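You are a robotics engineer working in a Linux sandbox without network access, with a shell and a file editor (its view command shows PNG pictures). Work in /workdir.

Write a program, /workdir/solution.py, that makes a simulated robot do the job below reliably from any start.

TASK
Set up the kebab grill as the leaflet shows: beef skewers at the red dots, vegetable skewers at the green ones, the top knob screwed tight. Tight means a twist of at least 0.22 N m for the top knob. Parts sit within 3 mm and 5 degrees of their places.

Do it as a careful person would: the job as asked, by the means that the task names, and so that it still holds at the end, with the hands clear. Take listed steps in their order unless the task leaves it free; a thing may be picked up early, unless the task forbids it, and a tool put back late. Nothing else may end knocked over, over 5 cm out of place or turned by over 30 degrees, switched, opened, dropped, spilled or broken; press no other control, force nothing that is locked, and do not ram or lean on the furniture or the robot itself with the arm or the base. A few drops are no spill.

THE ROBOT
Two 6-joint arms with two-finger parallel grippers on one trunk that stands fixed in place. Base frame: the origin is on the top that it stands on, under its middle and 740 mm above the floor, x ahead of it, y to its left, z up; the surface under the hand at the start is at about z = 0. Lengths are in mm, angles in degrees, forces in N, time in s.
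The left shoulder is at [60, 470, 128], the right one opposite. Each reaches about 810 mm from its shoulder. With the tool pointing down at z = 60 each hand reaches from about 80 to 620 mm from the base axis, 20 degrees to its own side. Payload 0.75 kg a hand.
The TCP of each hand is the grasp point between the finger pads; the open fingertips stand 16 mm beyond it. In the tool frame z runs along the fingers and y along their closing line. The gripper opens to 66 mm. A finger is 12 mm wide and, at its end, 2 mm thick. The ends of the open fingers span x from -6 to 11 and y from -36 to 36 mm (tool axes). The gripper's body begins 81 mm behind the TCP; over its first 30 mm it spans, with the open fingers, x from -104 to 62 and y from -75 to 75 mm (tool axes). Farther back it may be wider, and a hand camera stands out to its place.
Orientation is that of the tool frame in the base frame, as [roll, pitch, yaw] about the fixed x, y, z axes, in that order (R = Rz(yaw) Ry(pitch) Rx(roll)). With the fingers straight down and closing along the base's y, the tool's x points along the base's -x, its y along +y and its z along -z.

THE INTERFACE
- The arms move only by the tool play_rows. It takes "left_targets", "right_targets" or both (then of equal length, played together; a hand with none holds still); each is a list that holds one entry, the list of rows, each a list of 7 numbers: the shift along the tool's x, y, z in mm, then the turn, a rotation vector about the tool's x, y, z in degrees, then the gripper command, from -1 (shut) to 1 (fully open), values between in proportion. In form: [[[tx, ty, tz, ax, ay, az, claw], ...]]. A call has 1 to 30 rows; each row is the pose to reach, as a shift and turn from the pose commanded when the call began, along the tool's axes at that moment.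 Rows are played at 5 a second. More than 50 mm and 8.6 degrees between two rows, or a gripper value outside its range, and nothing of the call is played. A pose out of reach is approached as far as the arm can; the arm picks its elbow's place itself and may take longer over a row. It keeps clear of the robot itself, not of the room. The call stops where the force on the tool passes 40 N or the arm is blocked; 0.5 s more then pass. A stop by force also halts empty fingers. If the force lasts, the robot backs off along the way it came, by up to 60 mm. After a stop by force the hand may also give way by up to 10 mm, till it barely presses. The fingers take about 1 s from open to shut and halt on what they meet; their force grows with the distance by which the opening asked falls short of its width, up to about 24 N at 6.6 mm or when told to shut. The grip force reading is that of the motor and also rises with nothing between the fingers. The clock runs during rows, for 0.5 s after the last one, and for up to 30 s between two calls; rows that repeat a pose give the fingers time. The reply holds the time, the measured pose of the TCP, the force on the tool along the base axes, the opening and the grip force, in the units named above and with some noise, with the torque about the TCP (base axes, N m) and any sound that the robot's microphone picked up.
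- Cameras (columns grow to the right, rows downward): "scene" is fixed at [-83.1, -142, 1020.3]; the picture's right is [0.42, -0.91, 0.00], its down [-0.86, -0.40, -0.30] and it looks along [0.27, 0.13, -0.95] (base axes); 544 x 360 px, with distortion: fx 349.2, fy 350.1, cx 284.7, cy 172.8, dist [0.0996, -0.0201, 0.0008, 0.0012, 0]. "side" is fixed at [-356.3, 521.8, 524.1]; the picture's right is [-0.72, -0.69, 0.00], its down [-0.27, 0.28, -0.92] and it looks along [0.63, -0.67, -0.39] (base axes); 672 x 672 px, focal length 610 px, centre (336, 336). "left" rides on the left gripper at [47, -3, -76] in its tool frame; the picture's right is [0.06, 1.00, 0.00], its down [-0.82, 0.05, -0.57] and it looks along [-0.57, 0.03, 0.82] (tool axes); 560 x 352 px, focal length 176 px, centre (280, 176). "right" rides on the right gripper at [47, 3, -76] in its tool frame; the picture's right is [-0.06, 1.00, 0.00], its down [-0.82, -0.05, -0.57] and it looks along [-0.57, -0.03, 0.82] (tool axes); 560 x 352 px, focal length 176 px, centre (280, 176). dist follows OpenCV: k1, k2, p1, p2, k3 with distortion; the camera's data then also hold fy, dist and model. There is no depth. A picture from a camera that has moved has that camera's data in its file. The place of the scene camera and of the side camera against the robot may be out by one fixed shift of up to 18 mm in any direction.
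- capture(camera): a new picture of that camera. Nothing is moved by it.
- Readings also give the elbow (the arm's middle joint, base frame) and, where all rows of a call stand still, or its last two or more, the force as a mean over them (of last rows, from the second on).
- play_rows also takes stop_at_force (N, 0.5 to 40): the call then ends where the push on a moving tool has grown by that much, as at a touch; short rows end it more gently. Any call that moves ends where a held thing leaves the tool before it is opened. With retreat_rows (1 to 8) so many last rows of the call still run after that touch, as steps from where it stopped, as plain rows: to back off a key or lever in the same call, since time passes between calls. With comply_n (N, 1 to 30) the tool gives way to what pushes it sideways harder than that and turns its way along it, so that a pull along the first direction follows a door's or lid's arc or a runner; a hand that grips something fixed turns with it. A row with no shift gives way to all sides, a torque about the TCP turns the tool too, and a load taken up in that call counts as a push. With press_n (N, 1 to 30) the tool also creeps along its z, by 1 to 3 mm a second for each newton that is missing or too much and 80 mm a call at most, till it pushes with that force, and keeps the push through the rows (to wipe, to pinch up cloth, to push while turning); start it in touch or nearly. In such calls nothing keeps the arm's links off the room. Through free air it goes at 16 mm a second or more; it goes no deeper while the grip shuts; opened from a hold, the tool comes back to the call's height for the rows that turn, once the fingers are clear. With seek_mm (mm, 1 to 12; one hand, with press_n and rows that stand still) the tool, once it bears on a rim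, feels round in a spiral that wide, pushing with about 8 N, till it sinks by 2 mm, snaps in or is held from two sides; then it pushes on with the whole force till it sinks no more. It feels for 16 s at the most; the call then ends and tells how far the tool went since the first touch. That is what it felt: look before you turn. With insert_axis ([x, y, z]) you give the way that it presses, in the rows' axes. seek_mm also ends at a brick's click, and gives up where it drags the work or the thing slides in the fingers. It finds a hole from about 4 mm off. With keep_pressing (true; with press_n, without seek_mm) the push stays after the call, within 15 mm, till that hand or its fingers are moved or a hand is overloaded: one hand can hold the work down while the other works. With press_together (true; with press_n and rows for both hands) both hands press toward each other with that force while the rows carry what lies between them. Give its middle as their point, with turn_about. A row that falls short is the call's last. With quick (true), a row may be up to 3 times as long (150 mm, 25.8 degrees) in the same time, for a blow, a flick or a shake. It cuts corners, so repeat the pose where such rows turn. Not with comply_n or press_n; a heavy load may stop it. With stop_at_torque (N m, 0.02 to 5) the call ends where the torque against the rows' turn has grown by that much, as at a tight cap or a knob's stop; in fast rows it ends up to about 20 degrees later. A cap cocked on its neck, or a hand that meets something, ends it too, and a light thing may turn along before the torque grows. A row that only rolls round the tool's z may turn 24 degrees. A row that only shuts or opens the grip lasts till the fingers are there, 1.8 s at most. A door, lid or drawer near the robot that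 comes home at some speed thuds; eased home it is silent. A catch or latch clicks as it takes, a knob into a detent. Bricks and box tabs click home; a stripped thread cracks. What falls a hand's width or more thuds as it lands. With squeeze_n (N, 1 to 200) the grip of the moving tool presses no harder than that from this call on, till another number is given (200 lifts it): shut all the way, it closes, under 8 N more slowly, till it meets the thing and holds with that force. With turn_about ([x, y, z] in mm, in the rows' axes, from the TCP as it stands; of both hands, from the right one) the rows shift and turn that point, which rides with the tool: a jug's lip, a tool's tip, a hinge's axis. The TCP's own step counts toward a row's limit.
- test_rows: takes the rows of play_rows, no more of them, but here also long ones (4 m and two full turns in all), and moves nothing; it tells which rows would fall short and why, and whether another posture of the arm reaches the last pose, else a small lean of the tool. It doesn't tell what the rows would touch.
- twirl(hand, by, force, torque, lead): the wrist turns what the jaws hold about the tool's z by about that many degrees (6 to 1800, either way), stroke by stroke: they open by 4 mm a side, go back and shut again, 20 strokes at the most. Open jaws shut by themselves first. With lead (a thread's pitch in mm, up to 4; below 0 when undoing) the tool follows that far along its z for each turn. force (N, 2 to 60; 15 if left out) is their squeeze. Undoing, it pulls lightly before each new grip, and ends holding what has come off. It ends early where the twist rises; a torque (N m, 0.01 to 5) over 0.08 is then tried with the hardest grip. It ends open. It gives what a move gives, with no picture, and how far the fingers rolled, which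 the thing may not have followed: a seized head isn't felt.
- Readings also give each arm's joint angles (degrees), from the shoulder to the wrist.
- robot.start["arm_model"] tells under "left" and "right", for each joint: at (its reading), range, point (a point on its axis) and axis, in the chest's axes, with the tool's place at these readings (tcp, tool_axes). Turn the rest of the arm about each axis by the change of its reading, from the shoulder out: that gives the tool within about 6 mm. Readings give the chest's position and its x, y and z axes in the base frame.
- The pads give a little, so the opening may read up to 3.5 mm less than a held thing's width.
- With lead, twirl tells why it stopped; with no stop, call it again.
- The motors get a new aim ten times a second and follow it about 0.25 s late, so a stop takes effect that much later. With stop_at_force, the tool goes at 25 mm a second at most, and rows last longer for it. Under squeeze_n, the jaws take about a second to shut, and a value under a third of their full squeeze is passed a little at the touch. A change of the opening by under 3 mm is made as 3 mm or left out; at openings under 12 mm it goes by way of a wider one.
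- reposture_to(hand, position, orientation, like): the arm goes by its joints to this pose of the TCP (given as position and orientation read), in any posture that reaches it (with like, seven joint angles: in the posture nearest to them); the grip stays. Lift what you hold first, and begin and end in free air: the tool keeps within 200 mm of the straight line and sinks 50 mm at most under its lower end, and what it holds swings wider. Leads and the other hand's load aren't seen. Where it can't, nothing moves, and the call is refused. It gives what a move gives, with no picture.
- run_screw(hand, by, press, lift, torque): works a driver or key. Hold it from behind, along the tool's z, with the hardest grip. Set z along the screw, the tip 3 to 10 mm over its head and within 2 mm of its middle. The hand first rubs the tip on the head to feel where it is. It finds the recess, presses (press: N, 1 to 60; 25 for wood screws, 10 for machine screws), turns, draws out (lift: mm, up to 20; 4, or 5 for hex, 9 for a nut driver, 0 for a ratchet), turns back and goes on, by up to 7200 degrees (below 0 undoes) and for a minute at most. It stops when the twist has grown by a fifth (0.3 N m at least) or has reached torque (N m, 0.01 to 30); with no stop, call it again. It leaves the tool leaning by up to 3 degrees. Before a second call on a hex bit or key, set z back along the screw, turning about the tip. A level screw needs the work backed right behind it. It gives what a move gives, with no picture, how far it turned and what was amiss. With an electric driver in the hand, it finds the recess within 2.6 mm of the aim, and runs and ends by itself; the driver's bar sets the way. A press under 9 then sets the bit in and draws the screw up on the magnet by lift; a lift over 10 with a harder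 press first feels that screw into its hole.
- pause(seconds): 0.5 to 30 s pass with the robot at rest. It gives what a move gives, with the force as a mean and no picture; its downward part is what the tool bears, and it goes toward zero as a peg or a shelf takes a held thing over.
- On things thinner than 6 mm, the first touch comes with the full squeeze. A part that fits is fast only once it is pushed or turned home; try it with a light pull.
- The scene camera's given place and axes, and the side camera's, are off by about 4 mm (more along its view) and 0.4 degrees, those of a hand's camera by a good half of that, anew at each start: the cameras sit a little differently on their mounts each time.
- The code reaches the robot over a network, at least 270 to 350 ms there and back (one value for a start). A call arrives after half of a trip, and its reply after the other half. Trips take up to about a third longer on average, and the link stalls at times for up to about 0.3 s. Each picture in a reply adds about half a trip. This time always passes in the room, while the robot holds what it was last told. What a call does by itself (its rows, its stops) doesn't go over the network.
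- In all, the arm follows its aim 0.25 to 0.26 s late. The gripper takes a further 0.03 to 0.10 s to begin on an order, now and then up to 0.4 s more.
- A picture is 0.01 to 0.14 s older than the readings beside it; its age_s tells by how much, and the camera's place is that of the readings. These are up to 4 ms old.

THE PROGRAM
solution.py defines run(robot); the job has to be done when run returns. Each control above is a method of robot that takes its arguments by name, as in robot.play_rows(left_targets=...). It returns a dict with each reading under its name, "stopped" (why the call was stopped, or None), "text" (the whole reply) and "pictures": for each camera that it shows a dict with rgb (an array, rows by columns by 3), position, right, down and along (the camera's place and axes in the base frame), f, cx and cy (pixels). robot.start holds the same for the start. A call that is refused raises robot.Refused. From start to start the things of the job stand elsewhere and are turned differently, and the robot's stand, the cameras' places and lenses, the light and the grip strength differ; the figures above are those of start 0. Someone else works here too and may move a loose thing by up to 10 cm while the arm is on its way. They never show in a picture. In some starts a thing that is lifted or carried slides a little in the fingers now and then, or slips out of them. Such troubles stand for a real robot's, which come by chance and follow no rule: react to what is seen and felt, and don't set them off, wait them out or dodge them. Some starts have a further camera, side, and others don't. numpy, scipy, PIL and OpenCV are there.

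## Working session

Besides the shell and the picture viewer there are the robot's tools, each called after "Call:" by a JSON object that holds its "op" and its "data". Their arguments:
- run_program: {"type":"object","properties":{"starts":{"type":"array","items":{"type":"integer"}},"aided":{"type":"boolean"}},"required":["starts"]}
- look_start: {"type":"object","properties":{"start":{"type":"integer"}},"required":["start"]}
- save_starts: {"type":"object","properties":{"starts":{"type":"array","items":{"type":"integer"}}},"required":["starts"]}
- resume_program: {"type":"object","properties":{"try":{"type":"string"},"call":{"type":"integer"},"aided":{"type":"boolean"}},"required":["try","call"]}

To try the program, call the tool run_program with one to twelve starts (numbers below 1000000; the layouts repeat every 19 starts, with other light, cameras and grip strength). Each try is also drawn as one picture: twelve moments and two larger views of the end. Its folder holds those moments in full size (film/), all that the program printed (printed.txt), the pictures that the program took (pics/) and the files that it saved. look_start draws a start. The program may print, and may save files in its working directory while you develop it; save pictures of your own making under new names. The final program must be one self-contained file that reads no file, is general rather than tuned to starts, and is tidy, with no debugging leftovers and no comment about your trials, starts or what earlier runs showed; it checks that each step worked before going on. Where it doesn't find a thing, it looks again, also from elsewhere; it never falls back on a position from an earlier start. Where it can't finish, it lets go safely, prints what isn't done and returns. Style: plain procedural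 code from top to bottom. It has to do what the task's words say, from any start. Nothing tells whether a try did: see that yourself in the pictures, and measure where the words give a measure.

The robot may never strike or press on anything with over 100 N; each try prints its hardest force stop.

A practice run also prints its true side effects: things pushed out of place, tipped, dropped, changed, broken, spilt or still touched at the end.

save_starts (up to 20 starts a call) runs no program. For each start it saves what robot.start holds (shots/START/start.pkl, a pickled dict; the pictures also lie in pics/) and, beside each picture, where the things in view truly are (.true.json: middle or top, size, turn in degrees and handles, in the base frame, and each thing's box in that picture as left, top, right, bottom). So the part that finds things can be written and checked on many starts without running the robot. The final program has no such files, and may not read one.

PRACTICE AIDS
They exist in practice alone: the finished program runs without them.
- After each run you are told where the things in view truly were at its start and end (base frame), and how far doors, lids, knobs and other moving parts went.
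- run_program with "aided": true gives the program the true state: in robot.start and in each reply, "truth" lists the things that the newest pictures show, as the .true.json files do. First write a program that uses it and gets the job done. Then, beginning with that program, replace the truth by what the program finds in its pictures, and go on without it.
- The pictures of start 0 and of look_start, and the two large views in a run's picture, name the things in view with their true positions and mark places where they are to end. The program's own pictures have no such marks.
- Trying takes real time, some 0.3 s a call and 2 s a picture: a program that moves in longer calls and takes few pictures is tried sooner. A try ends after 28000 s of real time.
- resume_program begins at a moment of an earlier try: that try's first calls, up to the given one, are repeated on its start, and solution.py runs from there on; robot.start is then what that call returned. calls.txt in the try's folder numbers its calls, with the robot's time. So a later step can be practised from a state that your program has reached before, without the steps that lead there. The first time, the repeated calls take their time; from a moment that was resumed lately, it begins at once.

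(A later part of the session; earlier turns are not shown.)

Call:
{"op": "run_program", "data": {"starts": [20,26,29,34,35,38,41,43,44], "aided": true}}

```text
start 20: the program ran to its end; ended at 3608 s after 2012 calls; force stops 0; side effects: none; picture: runs/013_start20/film.png
truly, at the start (base frame, mm): kebab grill base middle [229.0, 104.0, 127.0], turned -93.0 degrees; heater collar middle [413.0, -183.0, 10.0], turned -82.0 degrees; heater guard middle [293.0, -71.0, 82.0], turned -75.0 degrees; drip cup middle [211.0, -90.0, 21.0], turned -132.0 degrees; beef skewer middle [208.0, 348.0, 107.0], turned -93.0 degrees; drip cup middle [88.0, -83.0, 21.0], turned 6.0 degrees; vegetable skewer middle [205.0, 286.0, 107.0], turned -93.0 degrees; drip cup middle [109.0, -185.0, 21.0], turned -110.0 degrees; beef skewer middle [267.0, 283.0, 107.0], turned -93.0 degrees; drip cup middle [190.0, -270.0, 21.0], turned -146.0 degrees; vegetable skewer middle [270.0, 345.0, 107.0], turned -93.0 degrees; drip cup middle [299.0, -152.0, 21.0], turned 64.0 degrees; beef skewer middle [332.0, 342.0, 107.0], turned -93.0 degrees; drip cup middle [300.0, -263.0, 21.0], turned -70.0 degrees; vegetable skewer middle [328.0, 280.0, 107.0], turned -93.0 degrees; top star middle [495.0, 260.0, 8.0], turned 78.0 degrees
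truly, at the end (base frame, mm): kebab grill base middle [229.0, 105.0, 127.0], turned -93.0 degrees; heater collar middle [229.0, 106.0, 55.0], turned -97.0 degrees; heater guard middle [228.0, 107.0, 139.0], turned -68.0 degrees; drip cup middle [256.0, 52.0, 66.0], turned 145.0 degrees; beef skewer middle [257.0, 49.0, 155.0], turned -168.0 degrees; drip cup middle [262.0, 156.0, 66.0], turned 22.0 degrees; vegetable skewer middle [198.0, 53.0, 155.0], turned -118.0 degrees; drip cup middle [169.0, 109.0, 66.0], turned -19.0 degrees; beef skewer middle [169.0, 106.0, 155.0], turned -146.0 degrees; drip cup middle [196.0, 55.0, 66.0], turned 21.0 degrees; vegetable skewer middle [201.0, 156.0, 155.0], turned -163.0 degrees; drip cup middle [201.0, 159.0, 66.0], turned 71.0 degrees; beef skewer middle [259.0, 155.0, 155.0], turned -105.0 degrees; drip cup middle [289.0, 101.0, 66.0], turned -145.0 degrees; vegetable skewer middle [287.0, 103.0, 155.0], turned 161.0 degrees; top star middle [229.0, 104.0, 230.0], turned 27.0 degrees
scenario 8
Trying again: induced
Trying again: a cup is still to be found
Trying again: induced
Trying again: the knob doesn't get tight
done
real 10209 cpu 123+7 MB 449

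start 26: the program ran to its end; ended at 1650 s after 687 calls; force stops 0; side effects: none; picture: runs/013_start26/film.png
truly, at the start (base frame, mm): kebab grill base middle [310.0, 40.0, 127.0], turned -90.0 degrees; heater collar middle [290.0, -339.0, 10.0], turned -53.0 degrees; heater guard middle [442.0, 299.0, 82.0], turned -63.0 degrees; drip cup middle [117.0, -117.0, 21.0], turned -73.0 degrees; beef skewer middle [211.0, 311.0, 107.0], turned -97.0 degrees; drip cup middle [205.0, -116.0, 21.0], turned -91.0 degrees; vegetable skewer middle [204.0, 250.0, 107.0], turned -97.0 degrees; drip cup middle [109.0, 29.0, 21.0], turned 163.0 degrees; beef skewer middle [265.0, 242.0, 107.0], turned -97.0 degrees; drip cup middle [312.0, -242.0, 21.0], turned -156.0 degrees; vegetable skewer middle [273.0, 304.0, 107.0], turned -97.0 degrees; drip cup middle [378.0, -141.0, 21.0], turned -111.0 degrees; beef skewer middle [334.0, 297.0, 107.0], turned -97.0 degrees; drip cup middle [406.0, -305.0, 21.0], turned 108.0 degrees; vegetable skewer middle [327.0, 235.0, 107.0], turned -97.0 degrees; top star middle [500.0, 135.0, 8.0], turned -90.0 degrees
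truly, at the end (base frame, mm): kebab grill base middle [310.0, 40.0, 127.0], turned -90.0 degrees; heater collar middle [310.0, 39.0, 55.0], turned 108.0 degrees; heater guard middle [309.0, 39.0, 139.0], turned -153.0 degrees; drip cup middle [340.0, 92.0, 66.0], turned -120.0 degrees; beef skewer middle [252.0, 38.0, 155.0], turned -169.0 degrees; drip cup middle [280.0, 93.0, 66.0], turned -59.0 degrees; vegetable skewer middle [279.0, 91.0, 155.0], turned -52.0 degrees; drip cup middle [370.0, 40.0, 66.0], turned -112.0 degrees; beef skewer middle [338.0, 93.0, 155.0], turned -105.0 degrees; drip cup middle [279.0, -12.0, 66.0], turned 3.0 degrees; vegetable skewer middle [372.0, 41.0, 155.0], turned -45.0 degrees; drip cup middle [250.0, 40.0, 66.0], turned -118.0 degrees; beef skewer middle [342.0, -13.0, 155.0], turned -24.0 degrees; drip cup middle [340.0, -11.0, 66.0], turned 0.0 degrees; vegetable skewer middle [282.0, -13.0, 155.0], turned -162.0 degrees; top star middle [310.0, 39.0, 230.0], turned -90.0 degrees
scenario 6
Trying again: induced
Trying again: induced
done
real 3705 cpu 111+5 MB 437

start 29: the program ran to its end; ended at 1968 s after 580 calls; force stops 0; side effects: none; picture: runs/013_start29/film.png
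truly, at the start (base frame, mm): kebab grill base middle [245.0, 89.0, 127.0], turned -13.0 degrees; heater collar middle [421.0, -227.0, 10.0], turned -10.0 degrees; heater guard middle [361.0, -98.0, 82.0], turned -91.0 degrees; drip cup middle [124.0, -99.0, 21.0], turned 14.0 degrees; beef skewer middle [225.0, 319.0, 107.0], turned -88.0 degrees; drip cup middle [243.0, -270.0, 21.0], turned 23.0 degrees; vegetable skewer middle [227.0, 257.0, 107.0], turned -88.0 degrees; drip cup middle [339.0, -255.0, 21.0], turned -118.0 degrees; beef skewer middle [289.0, 259.0, 107.0], turned -88.0 degrees; drip cup middle [212.0, -109.0, 21.0], turned -102.0 degrees; vegetable skewer middle [287.0, 321.0, 107.0], turned -88.0 degrees; drip cup middle [77.0, -269.0, 21.0], turned -7.0 degrees; beef skewer middle [349.0, 323.0, 107.0], turned -88.0 degrees; drip cup middle [319.0, -175.0, 21.0], turned 94.0 degrees; vegetable skewer middle [351.0, 261.0, 107.0], turned -88.0 degrees; top star middle [542.0, 222.0, 8.0], turned 164.0 degrees
truly, at the end (base frame, mm): kebab grill base middle [245.0, 89.0, 127.0], turned -13.0 degrees; heater collar middle [246.0, 88.0, 55.0], turned -7.0 degrees; heater guard middle [240.0, 86.0, 146.0], turned -127.0 degrees; drip cup middle [124.0, -99.0, 21.0], turned 14.0 degrees; beef skewer middle [225.0, 319.0, 107.0], turned -88.0 degrees; drip cup middle [243.0, -270.0, 21.0], turned 23.0 degrees; vegetable skewer middle [227.0, 257.0, 107.0], turned -88.0 degrees; drip cup middle [339.0, -255.0, 21.0], turned -118.0 degrees; beef skewer middle [289.0, 259.0, 107.0], turned -88.0 degrees; drip cup middle [212.0, -109.0, 21.0], turned -102.0 degrees; vegetable skewer middle [287.0, 321.0, 107.0], turned -88.0 degrees; drip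 cup middle [77.0, -269.0, 21.0], turned -7.0 degrees; beef skewer middle [349.0, 323.0, 107.0], turned -88.0 degrees; drip cup middle [319.0, -175.0, 21.0], turned 94.0 degrees; vegetable skewer middle [351.0, 261.0, 107.0], turned -88.0 degrees; top star middle [542.0, 222.0, 8.0], turned 164.0 degrees
scenario 7
Trying again: the collar isn't where it was
Trying again: induced
Trying again: the guard isn't where it was
Trying again: the guard isn't found
Trying again: the guard isn't found
Trying again: the guard isn't found
Trying again: the guard isn't found
Trying again: the guard isn't found
Trying again: the guard isn't found
Trying again: the guard isn't found
Trying again: the guard isn't found
Trying again: the guard isn't found
Trying again: the guard isn't found
Not done: guard, cup, cup, cup, cup, cup, cup, beef skewer, beef skewer, beef skewer, vegetable skewer, vegetable skewer, vegetable skewer, star, knob, tightening
real 3087 cpu 609+3 MB 484

start 34: the program ran to its end; ended at 3083 s after 1381 calls; force stops 0; side effects: none; picture: runs/013_start34/film.png
truly, at the start (base frame, mm): kebab grill base middle [232.0, 80.0, 127.0], turned 173.0 degrees; heater collar middle [396.0, -236.0, 10.0], turned -35.0 degrees; heater guard middle [437.0, 33.0, 82.0], turned 0.0 degrees; drip cup middle [153.0, -137.0, 21.0], turned -99.0 degrees; beef skewer middle [128.0, 337.0, 107.0], turned -85.0 degrees; drip cup middle [43.0, -109.0, 21.0], turned -107.0 degrees; vegetable skewer middle [134.0, 275.0, 107.0], turned -85.0 degrees; drip cup middle [127.0, -249.0, 21.0], turned -18.0 degrees; beef skewer middle [195.0, 281.0, 107.0], turned -85.0 degrees; drip cup middle [237.0, -319.0, 21.0], turned 115.0 degrees; vegetable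 skewer middle [190.0, 342.0, 107.0], turned -85.0 degrees; drip cup middle [269.0, -82.0, 21.0], turned 9.0 degrees; beef skewer middle [252.0, 348.0, 107.0], turned -85.0 degrees; drip cup middle [212.0, -217.0, 21.0], turned -170.0 degrees; vegetable skewer middle [257.0, 286.0, 107.0], turned -85.0 degrees; top star middle [487.0, 263.0, 8.0], turned -70.0 degrees
truly, at the end (base frame, mm): kebab grill base middle [232.0, 80.0, 127.0], turned 173.0 degrees; heater collar middle [233.0, 80.0, 55.0], turned 85.0 degrees; heater guard middle [233.0, 81.0, 139.0], turned -10.0 degrees; drip cup middle [240.0, 139.0, 66.0], turned -157.0 degrees; beef skewer middle [176.0, 60.0, 155.0], turned -65.0 degrees; drip cup middle [224.0, 20.0, 66.0], turned -158.0 degrees; vegetable skewer middle [287.0, 100.0, 155.0], turned -51.0 degrees; drip cup middle [280.0, 44.0, 66.0], turned -129.0 degrees; beef skewer middle [280.0, 43.0, 155.0], turned -62.0 degrees; drip cup middle [287.0, 103.0, 66.0], turned 44.0 degrees; vegetable skewer middle [187.0, 116.0, 155.0], turned -133.0 degrees; drip cup middle [177.0, 57.0, 66.0], turned 24.0 degrees; beef skewer middle [243.0, 139.0, 155.0], turned -96.0 degrees; drip cup middle [184.0, 116.0, 66.0], turned -18.0 degrees; vegetable skewer middle [222.0, 20.0, 155.0], turned -166.0 degrees; top star middle [232.0, 80.0, 230.0], turned -128.0 degrees
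scenario 5
Trying again: the base has been moved
Trying again: the beef skewer doesn't go on
Trying again: the knob doesn't go on
Trying again: the knob doesn't go on
Trying again: the knob doesn't go on
Trying again: the knob doesn't go on
Trying again: the knob doesn't go on
Trying again: the knob doesn't go on
Trying again: the knob isn't where it was
Trying again: the knob doesn't go on
Trying again: the fingers don't get round the knob
Trying again: the knob doesn't go on
Trying again: the knob doesn't go on
Not done: knob, tightening
real 5221 cpu 181+7 MB 456

start 35: the program ran to its end; ended at 1095 s after 441 calls; force stops 0; side effects: none; picture: runs/013_start35/film.png
truly, at the start (base frame, mm): kebab grill base middle [296.0, 19.0, 127.0], turned -97.0 degrees; heater collar middle [408.0, -173.0, 10.0], turned -93.0 degrees; heater guard middle [468.0, -7.0, 82.0], turned -88.0 degrees; drip cup middle [296.0, -159.0, 21.0], turned -130.0 degrees; beef skewer middle [199.0, 250.0, 107.0], turned -95.0 degrees; drip cup middle [180.0, -186.0, 21.0], turned 146.0 degrees; vegetable skewer middle [194.0, 188.0, 107.0], turned -95.0 degrees; drip cup middle [258.0, -284.0, 21.0], turned -45.0 degrees; beef skewer middle [255.0, 182.0, 107.0], turned -95.0 degrees; drip cup middle [165.0, -365.0, 21.0], turned 68.0 degrees; vegetable skewer middle [261.0, 244.0, 107.0], turned -95.0 degrees; drip cup middle [353.0, -264.0, 21.0], turned -105.0 degrees; beef skewer middle [323.0, 239.0, 107.0], turned -95.0 degrees; drip cup middle [342.0, -365.0, 21.0], turned 18.0 degrees; vegetable skewer middle [317.0, 177.0, 107.0], turned -95.0 degrees; top star middle [519.0, 143.0, 8.0], turned -27.0 degrees
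truly, at the end (base frame, mm): kebab grill base middle [296.0, 19.0, 127.0], turned -97.0 degrees; heater collar middle [296.0, 18.0, 55.0], turned -118.0 degrees; heater guard middle [295.0, 17.0, 139.0], turned -82.0 degrees; drip cup middle [236.0, 27.0, 66.0], turned -7.0 degrees; beef skewer middle [321.0, -34.0, 155.0], turned -103.0 degrees; drip cup middle [332.0, 66.0, 66.0], turned 53.0 degrees; vegetable skewer middle [194.0, 188.0, 107.0], turned -95.0 degrees; drip cup middle [272.0, 74.0, 66.0], turned 83.0 degrees; beef skewer middle [330.0, 69.0, 155.0], turned -45.0 degrees; drip cup middle [260.0, -29.0, 66.0], turned -57.0 degrees; vegetable skewer middle [261.0, 244.0, 107.0], turned -95.0 degrees; drip cup middle [356.0, 12.0, 66.0], turned 162.0 degrees; beef skewer middle [393.0, 301.0, 13.0], turned 149.0 degrees; drip cup middle [318.0, -36.0, 66.0], turned -66.0 degrees; vegetable skewer middle [317.0, 177.0, 107.0], turned -95.0 degrees; top star middle [519.0, 143.0, 8.0], turned -27.0 degrees
scenario 0
Trying again: induced
Trying again: induced
Trying again: there is no room to take the cup
Trying again: induced
Trying again: there is no room to take the beef skewer
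Trying again: there is no room to take the beef skewer
Trying again: there is no room to take the beef skewer
Trying again: there is no room to take the beef skewer
Trying again: there is no room to take the beef skewer
Trying again: there is no room to take the beef skewer
Trying again: there is no room to take the beef skewer
Trying again: there is no room to take the beef skewer
Trying again: there is no room to take the beef skewer
Not done: beef skewer, vegetable skewer, vegetable skewer, vegetable skewer, star, knob, tightening
real 1944 cpu 187+6 MB 478

start 38: the program ran to its end; ended at 1621 s after 670 calls; force stops 0; side effects: none; picture: runs/013_start38/film.png
truly, at the start (base frame, mm): kebab grill base middle [310.0, -8.0, 127.0], turned -89.0 degrees; heater collar middle [470.0, -193.0, 10.0], turned -79.0 degrees; heater guard middle [482.0, 81.0, 82.0], turned 88.0 degrees; drip cup middle [156.0, -282.0, 21.0], turned -40.0 degrees; beef skewer middle [181.0, 241.0, 107.0], turned -70.0 degrees; drip cup middle [235.0, -370.0, 21.0], turned 145.0 degrees; vegetable skewer middle [202.0, 182.0, 107.0], turned -70.0 degrees; drip cup middle [408.0, -336.0, 21.0], turned -175.0 degrees; beef skewer middle [261.0, 203.0, 107.0], turned -70.0 degrees; drip cup middle [245.0, -218.0, 21.0], turned 139.0 degrees; vegetable skewer middle [240.0, 262.0, 107.0], turned -70.0 degrees; drip cup middle [331.0, -214.0, 21.0], turned -30.0 degrees; beef skewer middle [298.0, 283.0, 107.0], turned -70.0 degrees; drip cup middle [143.0, -20.0, 21.0], turned -140.0 degrees; vegetable skewer middle [319.0, 225.0, 107.0], turned -70.0 degrees; top star middle [478.0, 203.0, 8.0], turned 101.0 degrees
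truly, at the end (base frame, mm): kebab grill base middle [310.0, -8.0, 127.0], turned -89.0 degrees; heater collar middle [310.0, -7.0, 55.0], turned 18.0 degrees; heater guard middle [311.0, -6.0, 139.0], turned 49.0 degrees; drip cup middle [370.0, -6.0, 66.0], turned -131.0 degrees; beef skewer middle [250.0, -11.0, 155.0], turned -100.0 degrees; drip cup middle [279.0, 44.0, 66.0], turned -102.0 degrees; vegetable skewer middle [372.0, -5.0, 155.0], turned -146.0 degrees; drip cup middle [340.0, -59.0, 66.0], turned 120.0 degrees; beef skewer middle [337.0, 46.0, 155.0], turned -79.0 degrees; drip cup middle [249.0, -8.0, 66.0], turned -119.0 degrees; vegetable skewer middle [277.0, 43.0, 155.0], turned -120.0 degrees; drip cup middle [280.0, -60.0, 66.0], turned -124.0 degrees; beef skewer middle [343.0, -59.0, 155.0], turned -21.0 degrees; drip cup middle [339.0, 45.0, 66.0], turned 176.0 degrees; vegetable skewer middle [283.0, -60.0, 155.0], turned -15.0 degrees; top star middle [310.0, -8.0, 230.0], turned 91.0 degrees
scenario 2
Trying again: the collar isn't where it was
Trying again: the guard isn't where it was
Trying again: the cup isn't where it was
Trying again: the beef skewer isn't where it was
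Trying again: the star isn't where it was
Trying again: the knob isn't where it was
Trying again: the knob isn't where it was
done
real 3737 cpu 131+6 MB 455

start 41: the program ran to its end; ended at 2049 s after 881 calls; force stops 0; side effects: none; picture: runs/013_start41/film.png
truly, at the start (base frame, mm): kebab grill base middle [318.0, 8.0, 127.0], turned -85.0 degrees; heater collar middle [478.0, -206.0, 10.0], turned 13.0 degrees; heater guard middle [482.0, -19.0, 82.0], turned -56.0 degrees; drip cup middle [111.0, -77.0, 21.0], turned -13.0 degrees; beef skewer middle [279.0, 244.0, 107.0], turned -78.0 degrees; drip cup middle [245.0, -186.0, 21.0], turned 157.0 degrees; vegetable skewer middle [292.0, 184.0, 107.0], turned -78.0 degrees; drip cup middle [117.0, -224.0, 21.0], turned 157.0 degrees; beef skewer middle [353.0, 197.0, 107.0], turned -78.0 degrees; drip cup middle [272.0, -323.0, 21.0], turned -37.0 degrees; vegetable skewer middle [339.0, 258.0, 107.0], turned -78.0 degrees; drip cup middle [383.0, -167.0, 21.0], turned -105.0 degrees; beef skewer middle [400.0, 271.0, 107.0], turned -78.0 degrees; drip cup middle [399.0, -361.0, 21.0], turned 105.0 degrees; vegetable skewer middle [413.0, 211.0, 107.0], turned -78.0 degrees; top star middle [581.0, 139.0, 8.0], turned 177.0 degrees
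truly, at the end (base frame, mm): kebab grill base middle [318.0, 8.0, 127.0], turned -85.0 degrees; heater collar middle [318.0, 8.0, 55.0], turned -18.0 degrees; heater guard middle [319.0, 9.0, 139.0], turned -57.0 degrees; drip cup middle [343.0, 63.0, 66.0], turned 1.0 degrees; beef skewer middle [342.0, 62.0, 155.0], turned -84.0 degrees; drip cup middle [292.0, -46.0, 66.0], turned 32.0 degrees; vegetable skewer middle [294.0, -47.0, 155.0], turned -80.0 degrees; drip cup middle [377.0, 14.0, 66.0], turned 47.0 degrees; beef skewer middle [257.0, 2.0, 155.0], turned -5.0 degrees; drip cup middle [284.0, 58.0, 66.0], turned 98.0 degrees; vegetable skewer middle [284.0, 55.0, 155.0], turned 170.0 degrees; drip cup middle [352.0, -41.0, 66.0], turned -118.0 degrees; beef skewer middle [354.0, -42.0, 155.0], turned -21.0 degrees; drip cup middle [258.0, 3.0, 66.0], turned -118.0 degrees; vegetable skewer middle [379.0, 15.0, 155.0], turned -101.0 degrees; top star middle [318.0, 8.0, 230.0], turned 154.0 degrees
scenario 1
Trying again: induced
Trying again: a move was stopped in row 8 (left hand): the held thing left the tool; the commanded pose is now the measured one
Trying again: a move was stopped in row 8 (left hand): the held thing left the tool; the commanded pose is now the measured one
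Trying again: the vegetable skewer doesn't go on
Trying again: the vegetable skewer isn't where it was
Trying again: the vegetable skewer isn't where it was
Trying again: the vegetable skewer isn't where it was
Trying again: induced
done
real 4204 cpu 150+6 MB 452

start 43: the program ran to its end; ended at 1029 s after 364 calls; force stops 0; side effects: none; picture: runs/013_start43/film.png
truly, at the start (base frame, mm): kebab grill base middle [273.0, -16.0, 127.0], turned -93.0 degrees; heater collar middle [452.0, -255.0, 10.0], turned -86.0 degrees; heater guard middle [456.0, -38.0, 82.0], turned 142.0 degrees; drip cup middle [202.0, -194.0, 21.0], turned 65.0 degrees; beef skewer middle [316.0, 215.0, 107.0], turned -62.0 degrees; drip cup middle [174.0, -292.0, 21.0], turned 10.0 degrees; vegetable skewer middle [345.0, 161.0, 107.0], turned -62.0 degrees; drip cup middle [290.0, -184.0, 21.0], turned -98.0 degrees; beef skewer middle [399.0, 189.0, 107.0], turned -62.0 degrees; drip cup middle [318.0, -268.0, 21.0], turned -103.0 degrees; vegetable skewer middle [371.0, 244.0, 107.0], turned -62.0 degrees; drip cup middle [378.0, -172.0, 21.0], turned -99.0 degrees; beef skewer middle [425.0, 273.0, 107.0], turned -62.0 degrees; drip cup middle [246.0, -275.0, 21.0], turned -91.0 degrees; vegetable skewer middle [454.0, 218.0, 107.0], turned -62.0 degrees; top star middle [604.0, 172.0, 8.0], turned 64.0 degrees
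truly, at the end (base frame, mm): kebab grill base middle [273.0, -15.0, 127.0], turned -94.0 degrees; heater collar middle [274.0, -15.0, 55.0], turned -99.0 degrees; heater guard middle [274.0, -16.0, 139.0], turned 129.0 degrees; drip cup middle [306.0, 34.0, 66.0], turned -13.0 degrees; beef skewer middle [316.0, 215.0, 107.0], turned -62.0 degrees; drip cup middle [227.0, -17.0, 75.0], turned 119.0 degrees; vegetable skewer middle [345.0, 161.0, 107.0], turned -62.0 degrees; drip cup middle [333.0, -19.0, 66.0], turned -126.0 degrees; beef skewer middle [399.0, 189.0, 107.0], turned -62.0 degrees; drip cup middle [246.0, 39.0, 66.0], turned -34.0 degrees; vegetable skewer middle [371.0, 244.0, 107.0], turned -62.0 degrees; drip cup middle [197.0, 25.0, 66.0], turned 42.0 degrees; beef skewer middle [425.0, 273.0, 107.0], turned -62.0 degrees; drip cup middle [240.0, -65.0, 66.0], turned 57.0 degrees; vegetable skewer middle [454.0, 218.0, 107.0], turned -62.0 degrees; top star middle [604.0, 172.0, 8.0], turned 64.0 degrees
scenario 3
Trying again: induced
Trying again: induced
Trying again: a cup is still to be found
Trying again: there is no room to take the cup
Trying again: there is no room to take the cup
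Trying again: there is no room to take the cup
Trying again: there is no room to take the cup
Trying again: there is no room to take the cup
Trying again: there is no room to take the cup
Trying again: there is no room to take the cup
Trying again: there is no room to take the cup
Trying again: there is no room to take the cup
Trying again: the cup isn't where it was
Not done: cup, beef skewer, beef skewer, beef skewer, vegetable skewer, vegetable skewer, vegetable skewer, star, knob, tightening
real 1746 cpu 130+5 MB 459

start 44: the program ran to its end; ended at 2009 s after 802 calls; force stops 0; side effects: none; picture: runs/013_start44/film.png
truly, at the start (base frame, mm): kebab grill base middle [238.0, 12.0, 127.0], turned -67.0 degrees; heater collar middle [480.0, -215.0, 10.0], turned -90.0 degrees; heater guard middle [493.0, -15.0, 82.0], turned 40.0 degrees; drip cup middle [126.0, -256.0, 21.0], turned -46.0 degrees; beef skewer middle [210.0, 255.0, 107.0], turned -71.0 degrees; drip cup middle [409.0, -351.0, 21.0], turned 89.0 degrees; vegetable skewer middle [230.0, 197.0, 107.0], turned -71.0 degrees; drip cup middle [260.0, -203.0, 21.0], turned -116.0 degrees; beef skewer middle [289.0, 217.0, 107.0], turned -71.0 degrees; drip cup middle [219.0, -289.0, 21.0], turned 5.0 degrees; vegetable skewer middle [268.0, 276.0, 107.0], turned -71.0 degrees; drip cup middle [369.0, -183.0, 21.0], turned -116.0 degrees; beef skewer middle [327.0, 296.0, 107.0], turned -71.0 degrees; drip cup middle [344.0, -276.0, 21.0], turned 7.0 degrees; vegetable skewer middle [347.0, 238.0, 107.0], turned -71.0 degrees; top star middle [563.0, 196.0, 8.0], turned 11.0 degrees
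truly, at the end (base frame, mm): kebab grill base middle [238.0, 12.0, 127.0], turned -67.0 degrees; heater collar middle [238.0, 11.0, 55.0], turned 10.0 degrees; heater guard middle [237.0, 11.0, 139.0], turned 94.0 degrees; drip cup middle [183.0, -11.0, 66.0], turned 120.0 degrees; beef skewer middle [183.0, -14.0, 155.0], turned 7.0 degrees; drip cup middle [287.0, -24.0, 66.0], turned 29.0 degrees; vegetable skewer middle [232.0, -49.0, 155.0], turned -118.0 degrees; drip cup middle [245.0, 71.0, 66.0], turned -110.0 degrees; beef skewer middle [243.0, 72.0, 155.0], turned -88.0 degrees; drip cup middle [293.0, 36.0, 66.0], turned -61.0 degrees; vegetable skewer middle [189.0, 46.0, 155.0], turned -117.0 degrees; drip cup middle [231.0, -47.0, 66.0], turned 144.0 degrees; beef skewer middle [288.0, -26.0, 155.0], turned -93.0 degrees; drip cup middle [190.0, 48.0, 66.0], turned 133.0 degrees; vegetable skewer middle [291.0, 36.0, 155.0], turned -75.0 degrees; top star middle [238.0, 11.0, 230.0], turned -68.0 degrees
scenario 4
Trying again: induced
Trying again: a move was stopped in row 16 (left hand): the held thing left the tool; the commanded pose is now the measured one
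Trying again: the left arm has no clear way back
Trying again: the beef skewer isn't where it was
Trying again: the beef skewer isn't where it was
Trying again: induced
Trying again: induced
Trying again: there is no way to the knob
Trying again: the knob isn't where it was
Trying again: the knob isn't where it was
Trying again: there is no room to take the knob
Trying again: there is no room to take the knob
Trying again: there is no room to take the knob
Not done: knob, tightening
real 3288 cpu 226+8 MB 537
```

```bash
cd /workdir && for s in 20 26 38 41; do python t74.py runs/013_start$s; done; grep -h -E "TRUE|trued|caged|UNDO|LEFT star" runs/013_start{20,26,34,38,41,44}/log.txt | cut -c1-200
```

```text
20 yawerr -0.3 base [ 5.1 -2.1] star [ 0. -1.] 0.3 0 | 0v(-2.0,1.4)=2.4/2 1b(-1.7,2.4)=3.0/2 2v(-1.9,2.1)=2.8/2 3b(-0.0,2.5)=2.5/2 4v(0.5,2.7)=2.7/2 5b(2.6,-0.1)=2.6/2 | cups max 1.1 [('co', ((0.0), (1.0)), 0), ('gu', ((-1.0), (2.0)), 0)]
26 yawerr 0.0 base [10.  -2.2] star [ 0. -1.] -0.0 0 | 0v(2.0,1.0)=2.2/2 1b(-0.1,2.2)=2.2/1 2v(-0.3,1.3)=1.4/2 3b(-2.0,2.0)=2.8/2 4v(-0.1,2.2)=2.2/2 5b(1.9,1.2)=2.2/2 | cups max 1.0 [('co', ((0.0), (-1.0)), 0), ('gu', ((-1.0), (-1.0)), 0)]
38 yawerr 0.0 base [7.1 3.3] star [0. 0.] -0.0 0 | 0v(2.0,1.9)=2.8/2 1b(0.3,2.5)=2.5/2 2v(0.7,2.0)=2.1/2 3b(0.0,1.9)=1.9/2 4v(-1.4,1.5)=2.1/2 5b(0.7,2.0)=2.1/2 | cups max 1.5 [('co', ((0.0), (1.0)), 0), ('gu', ((1.0), (2.0)), 0)]
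41 yawerr 1.1 base [-0.5  3.4] star [0. 0.] -2.1 0 | 0v(1.4,0.5)=1.5/2 1b(-0.9,-0.0)=0.9/1 2v(-2.0,-0.2)=2.0/1 3b(1.3,-0.5)=1.4/2 4v(0.0,0.4)=0.4/2 5b(1.6,-0.3)=1.6/2 | cups max 2.0 [('co', ((0.0), (0.0)), 0), ('gu', ((1.0), (1.0)), 0)]
498 1211s p104 TRUE left 11.52 20.00 3.74 [-46.    4.9  85.6 -19.8  92.5  98.5]
507 1232s p104 caged [-0.3  0.7 -1. ] 26.00
510 1236s p105 trued 0.82 [0.9 0.1 0.8] -1.80 -1.02
515 1244s p105 caged [-0.3 -0.  -0.2] 26.00
518 1248s p106 trued 0.74 [ 0.1 -0.1 -0.1] -2.27 -0.97
629 1564s p114 UNDO [-5, 2, -3, -12, -30, -34, -31, -23, -27, -17, -12, -20, -15, -12]
677 1634s p115 UNDO [-4, -4, -7, -24, -37, -34, -33, -26, -24, -16, -16, -19, -17, -5]
725 1706s p116 UNDO [-3, -3, -4, -28, -38, -33, -28, -32, -19, -27, -19, -13, -11, -12]
774 1778s p117 UNDO [-7, -6, -3, -12, -32, -38, -43, -23, -31, -24, -20, -16, -13, -13]
823 1849s p118 UNDO [0, 0, -10, -20, -32, -49, -39, -35, -26, -27, -23, -14, -11, -15]
871 1919s p119 UNDO [-4, -2, -7, -23, -38, -40, -29, -38, -20, -22, -21, -15, -14, -15]
919 1989s p120 UNDO [-6, -2, -3, -28, -38, -34, -37, -26, -24, -22, -18, -16, -12, -15]
967 2059s p121 UNDO [-3, -10, -6, -24, -38, -37, -39, -31, -25, -22, -14, -17, -11, -9]
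1015 2130s p122 UNDO [-3, -4, -2, -28, -39, -34, -31, -28, -19, -17, -15, -14, -12, -13]
1063 2200s p123 UNDO [-1, -3, 5, -24, -30, -36, -34, -30, -23, -15, -13, -15, -13, -11]
1111 2270s p124 UNDO [-5, -6, -10, -33, -40, -40, -32, -28, -20, -19, -18, -17, -14, -14]
1177 2379s p129 UNDO [-5, -1, -6, -24, -41, -36, -33, -30, -22, -21, -13, -15, -7, -12]
1225 2449s p130 UNDO [-2, -2, -6, -31, -31, -49, -31, -32, -26, -22, -14, -12, -16, -11]
1273 2520s p131 UNDO [-2, -6, -6, -28, -33, -42, -35, -32, -28, -24, -17, -10, -19, -12]
1321 2590s p132 UNDO [-5, -6, -5, -31, -31, -47, -27, -30, -26, -18, -21, -18, -10, -12]
1369 2660s p133 UNDO [-3, -5, -6, -17, -33, -39, -28, -21, -25, -16, -17, -15, -14, -11]
1417 2731s p134 UNDO [-4, -6, -7, -27, -38, -32, -27, -30, -26, -21, -14, -14, -14, -13]
1465 2802s p135 UNDO [-2, -4, -4, -26, -36, -42, -33, -30, -36, -23, -15, -15, -13, -14]
1513 2872s p136 UNDO [-3, -5, -4, -19, -28, -36, -36, -27, -28, -16, -17, -12, -10, -17]
1561 2943s p137 UNDO [-6, 1, -5, -25, -32, -34, -28, -32, -16, -25, -18, -8, -16, -14]
1609 3013s p138 UNDO [-1, -5, -5, -26, -45, -36, -29, -25, -28, -18, -21, -16, -15, -13]
1657 3083s p139 UNDO [-7, -4, -3, -20, -35, -40, -30, -23, -20, -22, -16, -17, -14, -11]
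1706 3155s p140 UNDO [-4, -5, -6, -22, -37, -46, -46, -29, -26, -30, -25, -19, -14, -15]
1754 3226s p141 UNDO [-6, -3, -3, -26, -37, -39, -34, -26, -21, -13, -14, -14, -15, -12]
1802 3296s p142 UNDO [-6, -7, -5, -31, -39, -44, -31, -25, -17, -17, -20, -23, -11, -14]
1850 3366s p143 UNDO [-5, -7, -4, -31, -39, -31, -34, -25, -29, -15, -15, -17, -18, -13]
1898 3437s p144 UNDO [-7, -7, -6, -30, -29, -38, -31, -25, -24, -22, -16, -17, -9, -10]
1946 3508s p145 UNDO [-3, -5, -7, -28, -34, -34, -29, -25, -24, -22, -17, -14, -12, -15]
1997 3583s p146 UNDO [-6, -5, -3, 2, -10, -26, -41, -49, -45, -36, -30, -26, -27, -20]
517 1194s p104 LEFT star 1 0.80 [ 0.1 -1.4  0.9] -1.84
517 1194s p104 TRUE left 11.49 20.00 -1.84 [-44.1  26.9  53.  -20.3 102.1  93.8]
525 1209s p104 caged [ 0.4 -1.5 -0.7] 26.20
528 1213s p105 trued 0.78 [ 0.  -2.1  0.6] -1.80 -1.22
667 1616s p114 UNDO [-3, -5, -3, -17, -44, -36, -32, -26, -28, -17, -19, -16, -13, -14]
749 1678s p148 LEFT star 1 0.81 [1.5 0.9 0. ] -2.33
749 1678s p148 TRUE left 11.03 20.00 -2.33 [-51.   -3.7  95.7 -18.6  80.4  68.8]
755 1690s p148 caged [-0.7 -0.1  1.2] 26.60
758 1694s p149 trued 0.73 [1.5 1.  0.1] -1.80 -2.69
512 1186s p109 LEFT star 1 0.87 [ 1.5 -0.3  1.2] -1.48
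512 1186s p109 TRUE left 11.64 20.00 -1.42 [-49.5  21.6  62.1 -15.6  83.8  51.2]
519 1198s p109 caged [ 0.1  0.6 -0.9] 26.10
522 1202s p110 trued 0.78 [-0.6 -1.3  0.4] -1.80 -0.94
726 1649s p149 LEFT star 1 0.89 [-0.9 -1.6  1.2] -2.04
726 1649s p149 TRUE left 11.30 20.00 -2.04 [-46.6  28.   50.8 -20.3 100.2  85.3]
733 1662s p149 caged [-0.1 -0.  -0.1] 26.40
736 1666s p150 trued 0.72 [-0.7 -2.4  0.5] -1.80 -0.34
742 1676s p150 caged [ 0.   0.9 -1.3] 26.40
745 1681s p151 trued 0.73 [ 0.1 -2.   0.8] -2.68 -1.19
601 1442s p123 LEFT star 1 0.63 [ 1.1 -0.3 -0.1] -1.66
601 1442s p123 TRUE left 11.64 20.00 -1.66 [-54.   26.9  53.2 -20.1  97.5  81.5]
609 1456s p123 caged [0.6 1.  1.6] 26.30
612 1460s p124 trued 0.61 [ 0.2 -0.2 -0. ] -1.80 -1.73
```

```bash
cd /workdir && awk '/MOUNT knob/{f=1} f' runs/013_start20/log.txt | cut -c1-170 | grep -v twist | head -70
```

```text
518 1248s p106 MOUNT knob 1 None left 10.90 20.00 over [ -47.7   39.2   73.6  -16.7   53.3 -129.3]
522 1261s p107 locate knob 1 0.92 [-0.3 -0.1  0. ]
524 1263s p108 locate knob 1 0.69 [-0.4  0.1  0.1]
527 1268s p108 shut [-0.4 -0.1 -2.2] 31.40 23.90
528 1271s p108 bring True 28.08 [ -57.5   -0.1   80.2  -14.3   85.7 -135.2]
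530 1276s p109 hold knob 0.75 [ 0.   1.1 -1.1] [-0.1 -5.1 -0. ]
530 1276s p109 note None
530 1276s p109 base 0.00 0 [0. 0. 0. 0.]
531 1279s p109   at 14.00 [-0.3 -0.8 13.2] [ 1.6 -2.6  1.6]
533 1282s p109   at -3.00 [0.2 1.  6.9] [ 1.9 -0.1  8. ]
534 1287s p109   wiggle 1.50 -2.13 [-3.5  3.8 -2.3]
535 1288s p109   at -3.00 [-0.8  0.7 -2.1] [-1.9  2.9  5.2]
536 1289s p109   at -7.00 [-0.7  0.7 -2.2] [-1.2  3.6  7.6]
537 1294s p109   wiggle 2.00 -2.86 [-3.6  4.8  5.2]
538 1295s p109   at -7.00 [-0.8 -0.6 -2.8] [-3.8  2.1  0.6]
539 1296s p109   at 0.00 [-0.8 -0.5  3. ] [-3.1  1.6 -0.9]
542 1299s p110 LEFT knob 1 0.70 [-0.   1.  -0.7] -0.00
542 1299s p110 base 0.00 0 [0. 0. 0. 0.]
542 1299s p110 CHECKPOINT step
542 1299s p110 range -190.00 60.00 -0.72 0
545 1308s p111 knob at 0.61 [0.2 3.1 1.2]
550 1328s p111 stroke 0 False -189.54 0.32 [1.5 0.3 0.9] [-2.7  4.1 -0.5] [-5.  2.  7.] 32.50
556 1352s p111 stroke 1 False -189.06 -0.55 [ 3.6 -0.1  0.4] [-0.3  3.   1.1] [-26.   0.   9.] 31.10
562 1376s p111 stroke 2 False -189.47 -1.42 [ 2.2  0.3 -0.9] [-1.2  4.5 -0.1] [-25.   7.   6.] 32.50
566 1388s p112 knob at 0.60 [ 0.6  2.3 -3.2]
569 1400s p112 stroke 3 False -189.12 -3.20 [ 1.7  0.3 -1.7] [-0.2  1.5 -0.4] [-20.  -6.   8.] 31.60
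575 1424s p112 stroke 4 False -189.23 -4.06 [ 2.6  0.3 -4.4] [-0.6  4.5  0.5] [-34.   2.   8.] 32.30
581 1448s p112 stroke 5 False -189.46 -4.93 [ 1.8  0.4 -4.7] [-2.1  2.5 -0.4] [-5. -6.  7.] 31.70
587 1471s p112 stroke 6 False -189.27 -5.79 [ 2.1  0.5 -6. ] [-1.5  4.5  0.1] [-23.  10.  10.] 31.90
591 1482s p113 knob at 0.64 [ 0.6  2.2 -6.7]
594 1495s p113 stroke 7 False -189.53 -7.11 [ 1.7  0.3 -6.4] [-2.8  3.8 -0.1] [-29.  -5.   9.] 32.50
600 1514s p113 play_rows | stopped in row 13 (left hand): the torque grew by the amount asked; the commanded pose is now the measured one | 
600 1518s p113 stroke 8 True -130.98 -7.77 [ 1.7  2.2 -7.6] [0.2 2.9 2.8] [-25. -10. -11.] 31.10
605 1528s p114 knob at 0.60 [ 0.7  2.1 -8.1]
629 1564s p114 UNDO [-5, 2, -3, -12, -30, -34, -31, -23, -27, -17, -12, -20, -15, -12]
649 1592s p114 play_rows | stopped in row 3 (left hand): the torque grew by the amount asked; the commanded pose is now the measured one | 
649 1594s p114 stroke 9 True 4.93 -8.13 [ 0.9  0.5 -7.2] [ 0.   1.  -0.7] [-22. -12. -46.] 30.60
653 1599s p115 knob at 0.59 [ 0.7  2.2 -8.1]
677 1634s p115 UNDO [-4, -4, -7, -24, -37, -34, -33, -26, -24, -16, -16, -19, -17, -5]
697 1663s p115 play_rows | stopped in row 3 (left hand): the torque grew by the amount asked; the commanded pose is now the measured one | 
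697 1665s p115 stroke 10 True 3.24 -8.33 [-1.1  0.3 -7.5] [ 1.3 -0.4  0.3] [ 18.   8. -48.] 30.60
701 1670s p116 knob at 0.61 [ 0.4  2.4 -8. ]
725 1706s p116 UNDO [-3, -3, -4, -28, -38, -33, -28, -32, -19, -27, -19, -13, -11, -12]
745 1734s p116 play_rows | stopped in row 3 (left hand): the torque grew by the amount asked; the commanded pose is now the measured one | 
745 1735s p116 stroke 11 True 9.08 -8.36 [-0.4  0.3 -7.9] [ 1.6 -0.6 -0.1] [ 26.   6. -42.] 30.60
749 1740s p117 knob at 0.63 [ 0.8  2.2 -8.2]
774 1778s p117 UNDO [-7, -6, -3, -12, -32, -38, -43, -23, -31, -24, -20, -16, -13, -13]
794 1806s p117 play_rows | stopped in row 3 (left hand): the torque grew by the amount asked; the commanded pose is now the measured one | 
794 1807s p117 stroke 12 True 8.69 -8.48 [-0.2  0.3 -8.5] [1.7 1.1 0. ] [  5.  17. -44.] 30.60
798 1812s p118 knob at 0.60 [ 0.8  2.3 -8.3]
823 1849s p118 UNDO [0, 0, -10, -20, -32, -49, -39, -35, -26, -27, -23, -14, -11, -15]
843 1877s p118 play_rows | stopped in row 4 (left hand): the torque grew by the amount asked; the commanded pose is now the measured one | 
843 1878s p118 stroke 13 True 6.16 -8.60 [-1.   0.4 -7.4] [ 0.1  0.1 -0.1] [ 10.   1. -45.] 30.60
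847 1884s p119 knob at 0.65 [ 0.4  1.9 -8. ]
871 1919s p119 UNDO [-4, -2, -7, -23, -38, -40, -29, -38, -20, -22, -21, -15, -14, -15]
891 1946s p119 play_rows | stopped in row 3 (left hand): the torque grew by the amount asked; the commanded pose is now the measured one | 
891 1948s p119 stroke 14 True 4.00 -8.50 [ 0.9  0.4 -8.3] [ 1.5  0.9 -0.4] [  7.   6. -49.] 30.60
895 1954s p120 knob at 0.61 [ 0.6  2.6 -8.2]
919 1989s p120 UNDO [-6, -2, -3, -28, -38, -34, -37, -26, -24, -22, -18, -16, -12, -15]
939 2017s p120 play_rows | stopped in row 4 (left hand): the torque grew by the amount asked; the commanded pose is now the measured one | 
939 2019s p120 stroke 15 True 2.37 -8.55 [-2.6  0.6 -7.2] [0.4 1.2 0.6] [-15.  -3. -38.] 30.60
943 2024s p121 knob at 0.59 [ 0.5  2.4 -8.2]
967 2059s p121 UNDO [-3, -10, -6, -24, -38, -37, -39, -31, -25, -22, -14, -17, -11, -9]
987 2087s p121 play_rows | stopped in row 4 (left hand): the torque grew by the amount asked; the commanded pose is now the measured one | 
987 2089s p121 stroke 16 True 3.07 -8.58 [-2.5  0.4 -7.3] [-0.3  1.2 -0.6] [-22.  -2. -41.] 30.60
991 2095s p122 knob at 0.62 [ 0.7  2.3 -8.2]
1015 2130s p122 UNDO [-3, -4, -2, -28, -39, -34, -31, -28, -19, -17, -15, -14, -12, -13]
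1035 2157s p122 play_rows | stopped in row 3 (left hand): the torque grew by the amount asked; the commanded pose is now the measured one | 
1035 2159s p122 stroke 17 True 5.47 -8.56 [ 0.2  0.4 -8.7] [ 1.3  2.2 -0.3] [-21.  -8. -39.] 30.60
1039 2164s p123 knob at 0.59 [ 0.6  2.5 -8.2]
```

```bash
cd /workdir && python dig.py 'skewer' runs/013_start41 runs/013_start44 runs/013_start35 runs/013_start34 | cut -c1-420
```

```text
41 be1@5 l35u/15 L.62(5) L.57(3) p66 S.85[-7.0 z1|66 -4.4 q0.9] 32 14 5 -2 p67 S.89[-5.0 z0|2 -7.4 q0.8] | p68 LEFT.79(-2.2 2.5 -0.2)
41 be3@1 l25u/21 L.95(6) L.98(1) p72 S.75[-3.0 z0|115 -0.4 q0.9] 33 16 4 -0 p73 S.68[-4.0 z-1|9 -2.0 q0.8] | p74 LEFT.76(-1.5 6.6 -0.2)
41 be2@3 l25u/18 L.85(6) L.93(1) | p76 TROUBLE a move was stopped in row 8 (lef
41 be2@3 l25u/18 L.90(2) L.66(0) p82 S.90[-2.0 z0|85 -0.8 q0.9] 32 16 6 -1 p83 S.89[-1.0 z-1|1 0.2 q0.8] | p84 LEFT.96(2.2 5.2 0.2)
41 ve1@4 l25u/15 L.00(7) L.93(1) p88 S.54[-3.0 z-3|49 -0.6 q0.8] 32 16 4 -1 p89 S.51[-2.0 z-6|10 -4.6 q0.7] | p90 LEFT.78(0.3 -5.4 -0.5) -0 | p91 LEFT.98(1.5 -3. -1.) -1 | p92 LEFT.83(-1.5 -3.3 -1.)
41 ve2@0 l25u/16 L.88(5) L.95(1) p96 S.36[-12.1 z12|-1 -8.0 q0.5] 32 15 13 42 p98 S.57[-16.1 z10|0 -12.7 q0.6] 32 23 43 p100 S.63[-17.1 z3|-0 -13.1 q0.7] 32 23 44 p102 S.47[-12.1 z9|2 -9.0 q0.6] 33 32 47 p104 S.56[-5.0 z0|0 -8.0 q0.6] 38 31 41 p106 S.56[-5.0 z-4|2 -3.8 q0.5] 33 31 42 | p106 TROUBLE the vegetable skewer doesn't go  | p106 PUT DOWN vegetable skewer 2 90.00 [103.7 -0
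41 ve3@0 l25u/16 L.90(6) L.93(0) p112 S.66[-10.0 z-4|19 -8.6 q0.5] 32 26 43 p114 S.67[-0.0 z-4|46 1.0 q0.6] 29 15 4 -1 p115 S.54[-3.0 z-9|8 -2.8 q0.5] | p116 LEFT.00(1.3 -3.3 0.1) 0 | p117 LEFT.90(0.5 5.1 -0.5)
41 ve2@2 l45u/14 L.00(0) | p118 TROUBLE the vegetable skewer isn't where
41 ve2@2 l45u/13 L.00(0) | p122 TROUBLE the vegetable skewer isn't where
41 ve2@2 l45u/12 L.00(0) | p125 TROUBLE the vegetable skewer isn't where
41 ve2@2 l45u/11 L.00(8) L.00(1) p131 S.67[-0.0 z3|6 -0.6 q0.9] 33 16 5 -3 p132 S.55[-0.0 z0|-2 4.0 q0.8] | p133 LEFT.82(5. 4.5 -0.3) -0 | p134 LEFT.88(0.3 3.4 0.2)
41 ve1@4 r25u/19 L.93(1) L.95(0) | p138 LEFT.91(-0.7 5.5 -0.1)
44 be3@1 l25u/20 L.95(4) L.86(0) | p59 TROUBLE a move was stopped in row 16 (le | p59 TROUBLE the left arm has no clear way ba
44 be1@1 l25u/20 L.52(3) L.73(1) p66 S.88[-0.0 z1|101 -0.2 q0.9] 36 15 3 -0 p67 S.89[-5.0 z0|-4 -9.0 q0.8] | p68 LEFT.73(0.2 5.6 0.3)
44 be2@3 l25u/18 L.51(5) L.65(2) p72 S.84[3.0 z-3|31 3.0 q0.8] 33 15 5 0 p73 S.83[-2.0 z-4|5 -5.2 q0.7] | p74 LEFT.69(-0. 5.2 0.3)
44 be3@5 r55o/-4 | p74 PINCH beef skewer 3 left 70 1 10.14 L.00(1) L.00(0) | p76 TROUBLE the beef skewer isn't where it w
44 be3@5 l55o/-3 | p78 PINCH beef skewer 3 right 80 1 13.13 L.00(9) L.00(1) | p80 PUT DOWN beef skewer 3 -90.00 [429.4 -20 -2
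44 be3@5 r55u/2 L.00(0) | p83 TROUBLE the beef skewer isn't where it w
44 be3@5 r55u/0 | p85 PINCH beef skewer 3 right 80 0 10.41 L.94(1) L.00(1) | p87 PUT DOWN beef skewer 3 90.00 [235. -200. -2
44 be3@5 r45u/10 L.00(7) L.00(1) p93 S.87[-0.0 z1|126 -1.4 q0.6] 29 19 7 -2 p94 S.87[-4.0 z-1|-0 -7.2 q0.6] | p95 LEFT.80(-3. -3.8 -1.2)
44 ve1@4 l25u/15 L.55(6) L.79(1) p100 S.72[-4.0 z-1|15 -8.0 q0.9] 33 15 5 -0 p101 S.63[-0.0 z-4|2 2.8 q0.8] | p102 LEFT.78(-1. 5.9 -0.1)
44 ve3@0 l25u/24 L.64(2) L.72(1) p106 S.74[2.0 z0|91 1.0 q0.9] 33 17 5 -0 p107 S.74[-1.0 z-1|-1 -5.0 q0.8] | p108 LEFT.72(-2.5 5.5 -0.5)
44 ve2@2 l25u/19 L.64(5) L.77(1) p112 S.63[-4.0 z-6|80 -2.8 q0.8] 33 16 5 -6 -6 p113 S.53[-1.0 z-1|2 1.6 q0.7] | p114 LEFT.69(-0.5 5. -0.2)
44 be3@5 r25u/19 L.73(4) L.69(1) | p118 LEFT.75(1. 4.4 -0.3)
35 be3@5 l25u/22 L.88(4) L.84(1) | p67 TROUBLE induced
35 be2@5 l25u/18 L.86(6) L.67(1) p73 S.89[-5.0 z0|93 -5.0 q0.9] 31 15 3 -0 p74 S.90[-3.0 z-3|3 -1.2 q0.8] | p75 LEFT.69(-0. 7.3 -0.)
35 be1@1 l25u/21 L.93(5) L.95(0) p79 S.92[-0.0 z0|16 -1.4 q0.9] 32 16 7 -1 p80 S.88[-3.0 z-3|8 -6.2 q0.8] | p81 LEFT.73(1. 6. 0.2)
35 be3@3 l55o/-40 | p81 PINCH beef skewer 3 left 110 1 -14.20 | p81 TROUBLE there is no room to take the bee
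35 be3@3 l55o/-39 | p83 PINCH beef skewer 3 left 110 0 -11.95 | p83 TROUBLE there is no room to take the bee
35 be3@3 l55o/-40 | p85 PINCH beef skewer 3 left 110 1 -12.78 | p85 TROUBLE there is no room to take the bee
35 be3@3 l55o/-41 | p87 PINCH beef skewer 3 left 110 0 -12.96 | p87 TROUBLE there is no room to take the bee
35 be3@3 l55o/-41 | p89 PINCH beef skewer 3 left 110 0 -13.38 | p89 TROUBLE there is no room to take the bee
35 be3@3 l55o/-39 | p91 PINCH beef skewer 3 left 110 0 -12.38 | p91 TROUBLE there is no room to take the bee
35 be3@3 l55o/-39 | p93 PINCH beef skewer 3 left 110 1 -12.51 | p93 TROUBLE there is no room to take the bee
35 be3@3 l55o/-40 | p95 PINCH beef skewer 3 left 110 1 -12.65 | p95 TROUBLE there is no room to take the bee
35 be3@3 l55o/-39 | p97 PINCH beef skewer 3 left 110 0 -11.83 | p97 TROUBLE there is no room to take the bee
34 be2@1 l25u/20 L.70(7) L.88(1) p57 S.65[3.0 z0|83 4.6 q0.9] 33 16 5 0 p58 S.78[-1.0 z-3|-1 3.0 q0.8] | p59 LEFT.73(4.1 -5.9 -0.5) -1 | p60 LEFT.74(3.6 3.1 0.1) -0 | p61 LEFT.70(5.6 -5.5 -0.)
34 be3@3 l25u/22 L.68(3) L.69(0) p65 S.71[7.0 z0|202 6.8 q0.9] 35 16 5 -0 p66 S.80[-3.0 z-1|55 -3.4 q0.8] | p67 LEFT.00(0. -0. 0.) | p68 FIND BASE [232.5 85. 0.] True | p69 TROUBLE the base has been moved
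34 be1@3 l25u/22 L.76(6) L.00(1) p76 S.80[6.0 z1|120 6.8 q0.9] 32 16 5 -0 p77 S.86[-0.0 z-1|-1 -1.4 q0.8] | p78 LEFT.91(0. 3.3 0.5)
34 be3@5 r55o/10 L.97(6) L.64(7) p82 S.30[-60.4 z-1|9 -56.4 q0.5] 35 19 6 -5 -11 41 p84 S.31[-60.4 z1|2 -58.8 q0.5] 37 17 5 -7 -13 39 p86 S.36[-60.4 z4|17 -62.6 q0.5] 36 15 3 -8 -14 38 p88 S.29[-60.4 z-1|3 -58.4 q0.5] 34 13 2 -9 -14 37 p90 S.35[-60.4 z-1|2 -57.6 q0.5] 31 15 4 -8 -14 37 p92 S.31[-60.4 z9|2 -57.0 q0.5] 31 16 5 -7 -12 40 | p92 TROUBLE the beef skewer doesn't go on | p92 PUT DOWN beef skewer 3 -90.00 [47
34 be3@5 r45u/11 L.00(4) L.00(2) p98 S.82[7.0 z0|36 4.4 q0.6] 34 26 41 p100 S.76[-8.0 z0|52 -8.0 q0.7] 33 18 7 -1 p101 S.88[-0.0 z-1|-0 3.8 q0.6] | p102 LEFT.95(-3.5 0.1 0.2)
34 ve2@4 l25u/15 L.95(6) L.91(1) p107 S.80[-0.0 z-3|121 -0.4 q0.9] 33 16 4 0 p108 S.82[-1.0 z-6|0 -0.6 q0.8] | p109 LEFT.71(-5.6 -1.2 -0.2) -0 | p110 LEFT.82(-5.5 -1.4 -0.6) -1 | p111 LEFT.72(-7.3 -0.3 -0.)
34 ve3@0 l25u/19 L.71(5) L.95(1) p115 S.79[8.0 z-1|121 6.0 q0.9] 34 16 5 -1 p116 S.84[-0.0 z-3|0 0.4 q0.8] | p117 LEFT.70(0.1 6.1 -0.1)
34 ve1@2 l25u/23 L.83(8) L.98(1) p121 S.84[-0.0 z-1|71 0.6 q0.7] 32 17 8 0 p122 S.82[-4.0 z-3|2 -0.8 q0.6] | p123 LEFT.85(-1.4 5.3 -0.1)
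34 be1@3 r25u/22 L.74(3) L.93(1) | p127 LEFT.76(-0.9 6.7 -0.)
34 be1@3 r25u/21 L.80(3) L.83(0) | p131 LEFT.77(1.2 6.2 -0.1)
34 be2@1 l25u/19 L.60(1) L.82(1) | p135 LEFT.70(1.8 5.9 -0.1)
34 be3@5 r35u/18 L.74(2) L.81(1) | p139 LEFT.78(1.1 3.2 0.3)
34 ve2@4 r25u/19 L.88(3) L.00(1) | p143 LEFT.95(0.6 4.9 -0.1)
```

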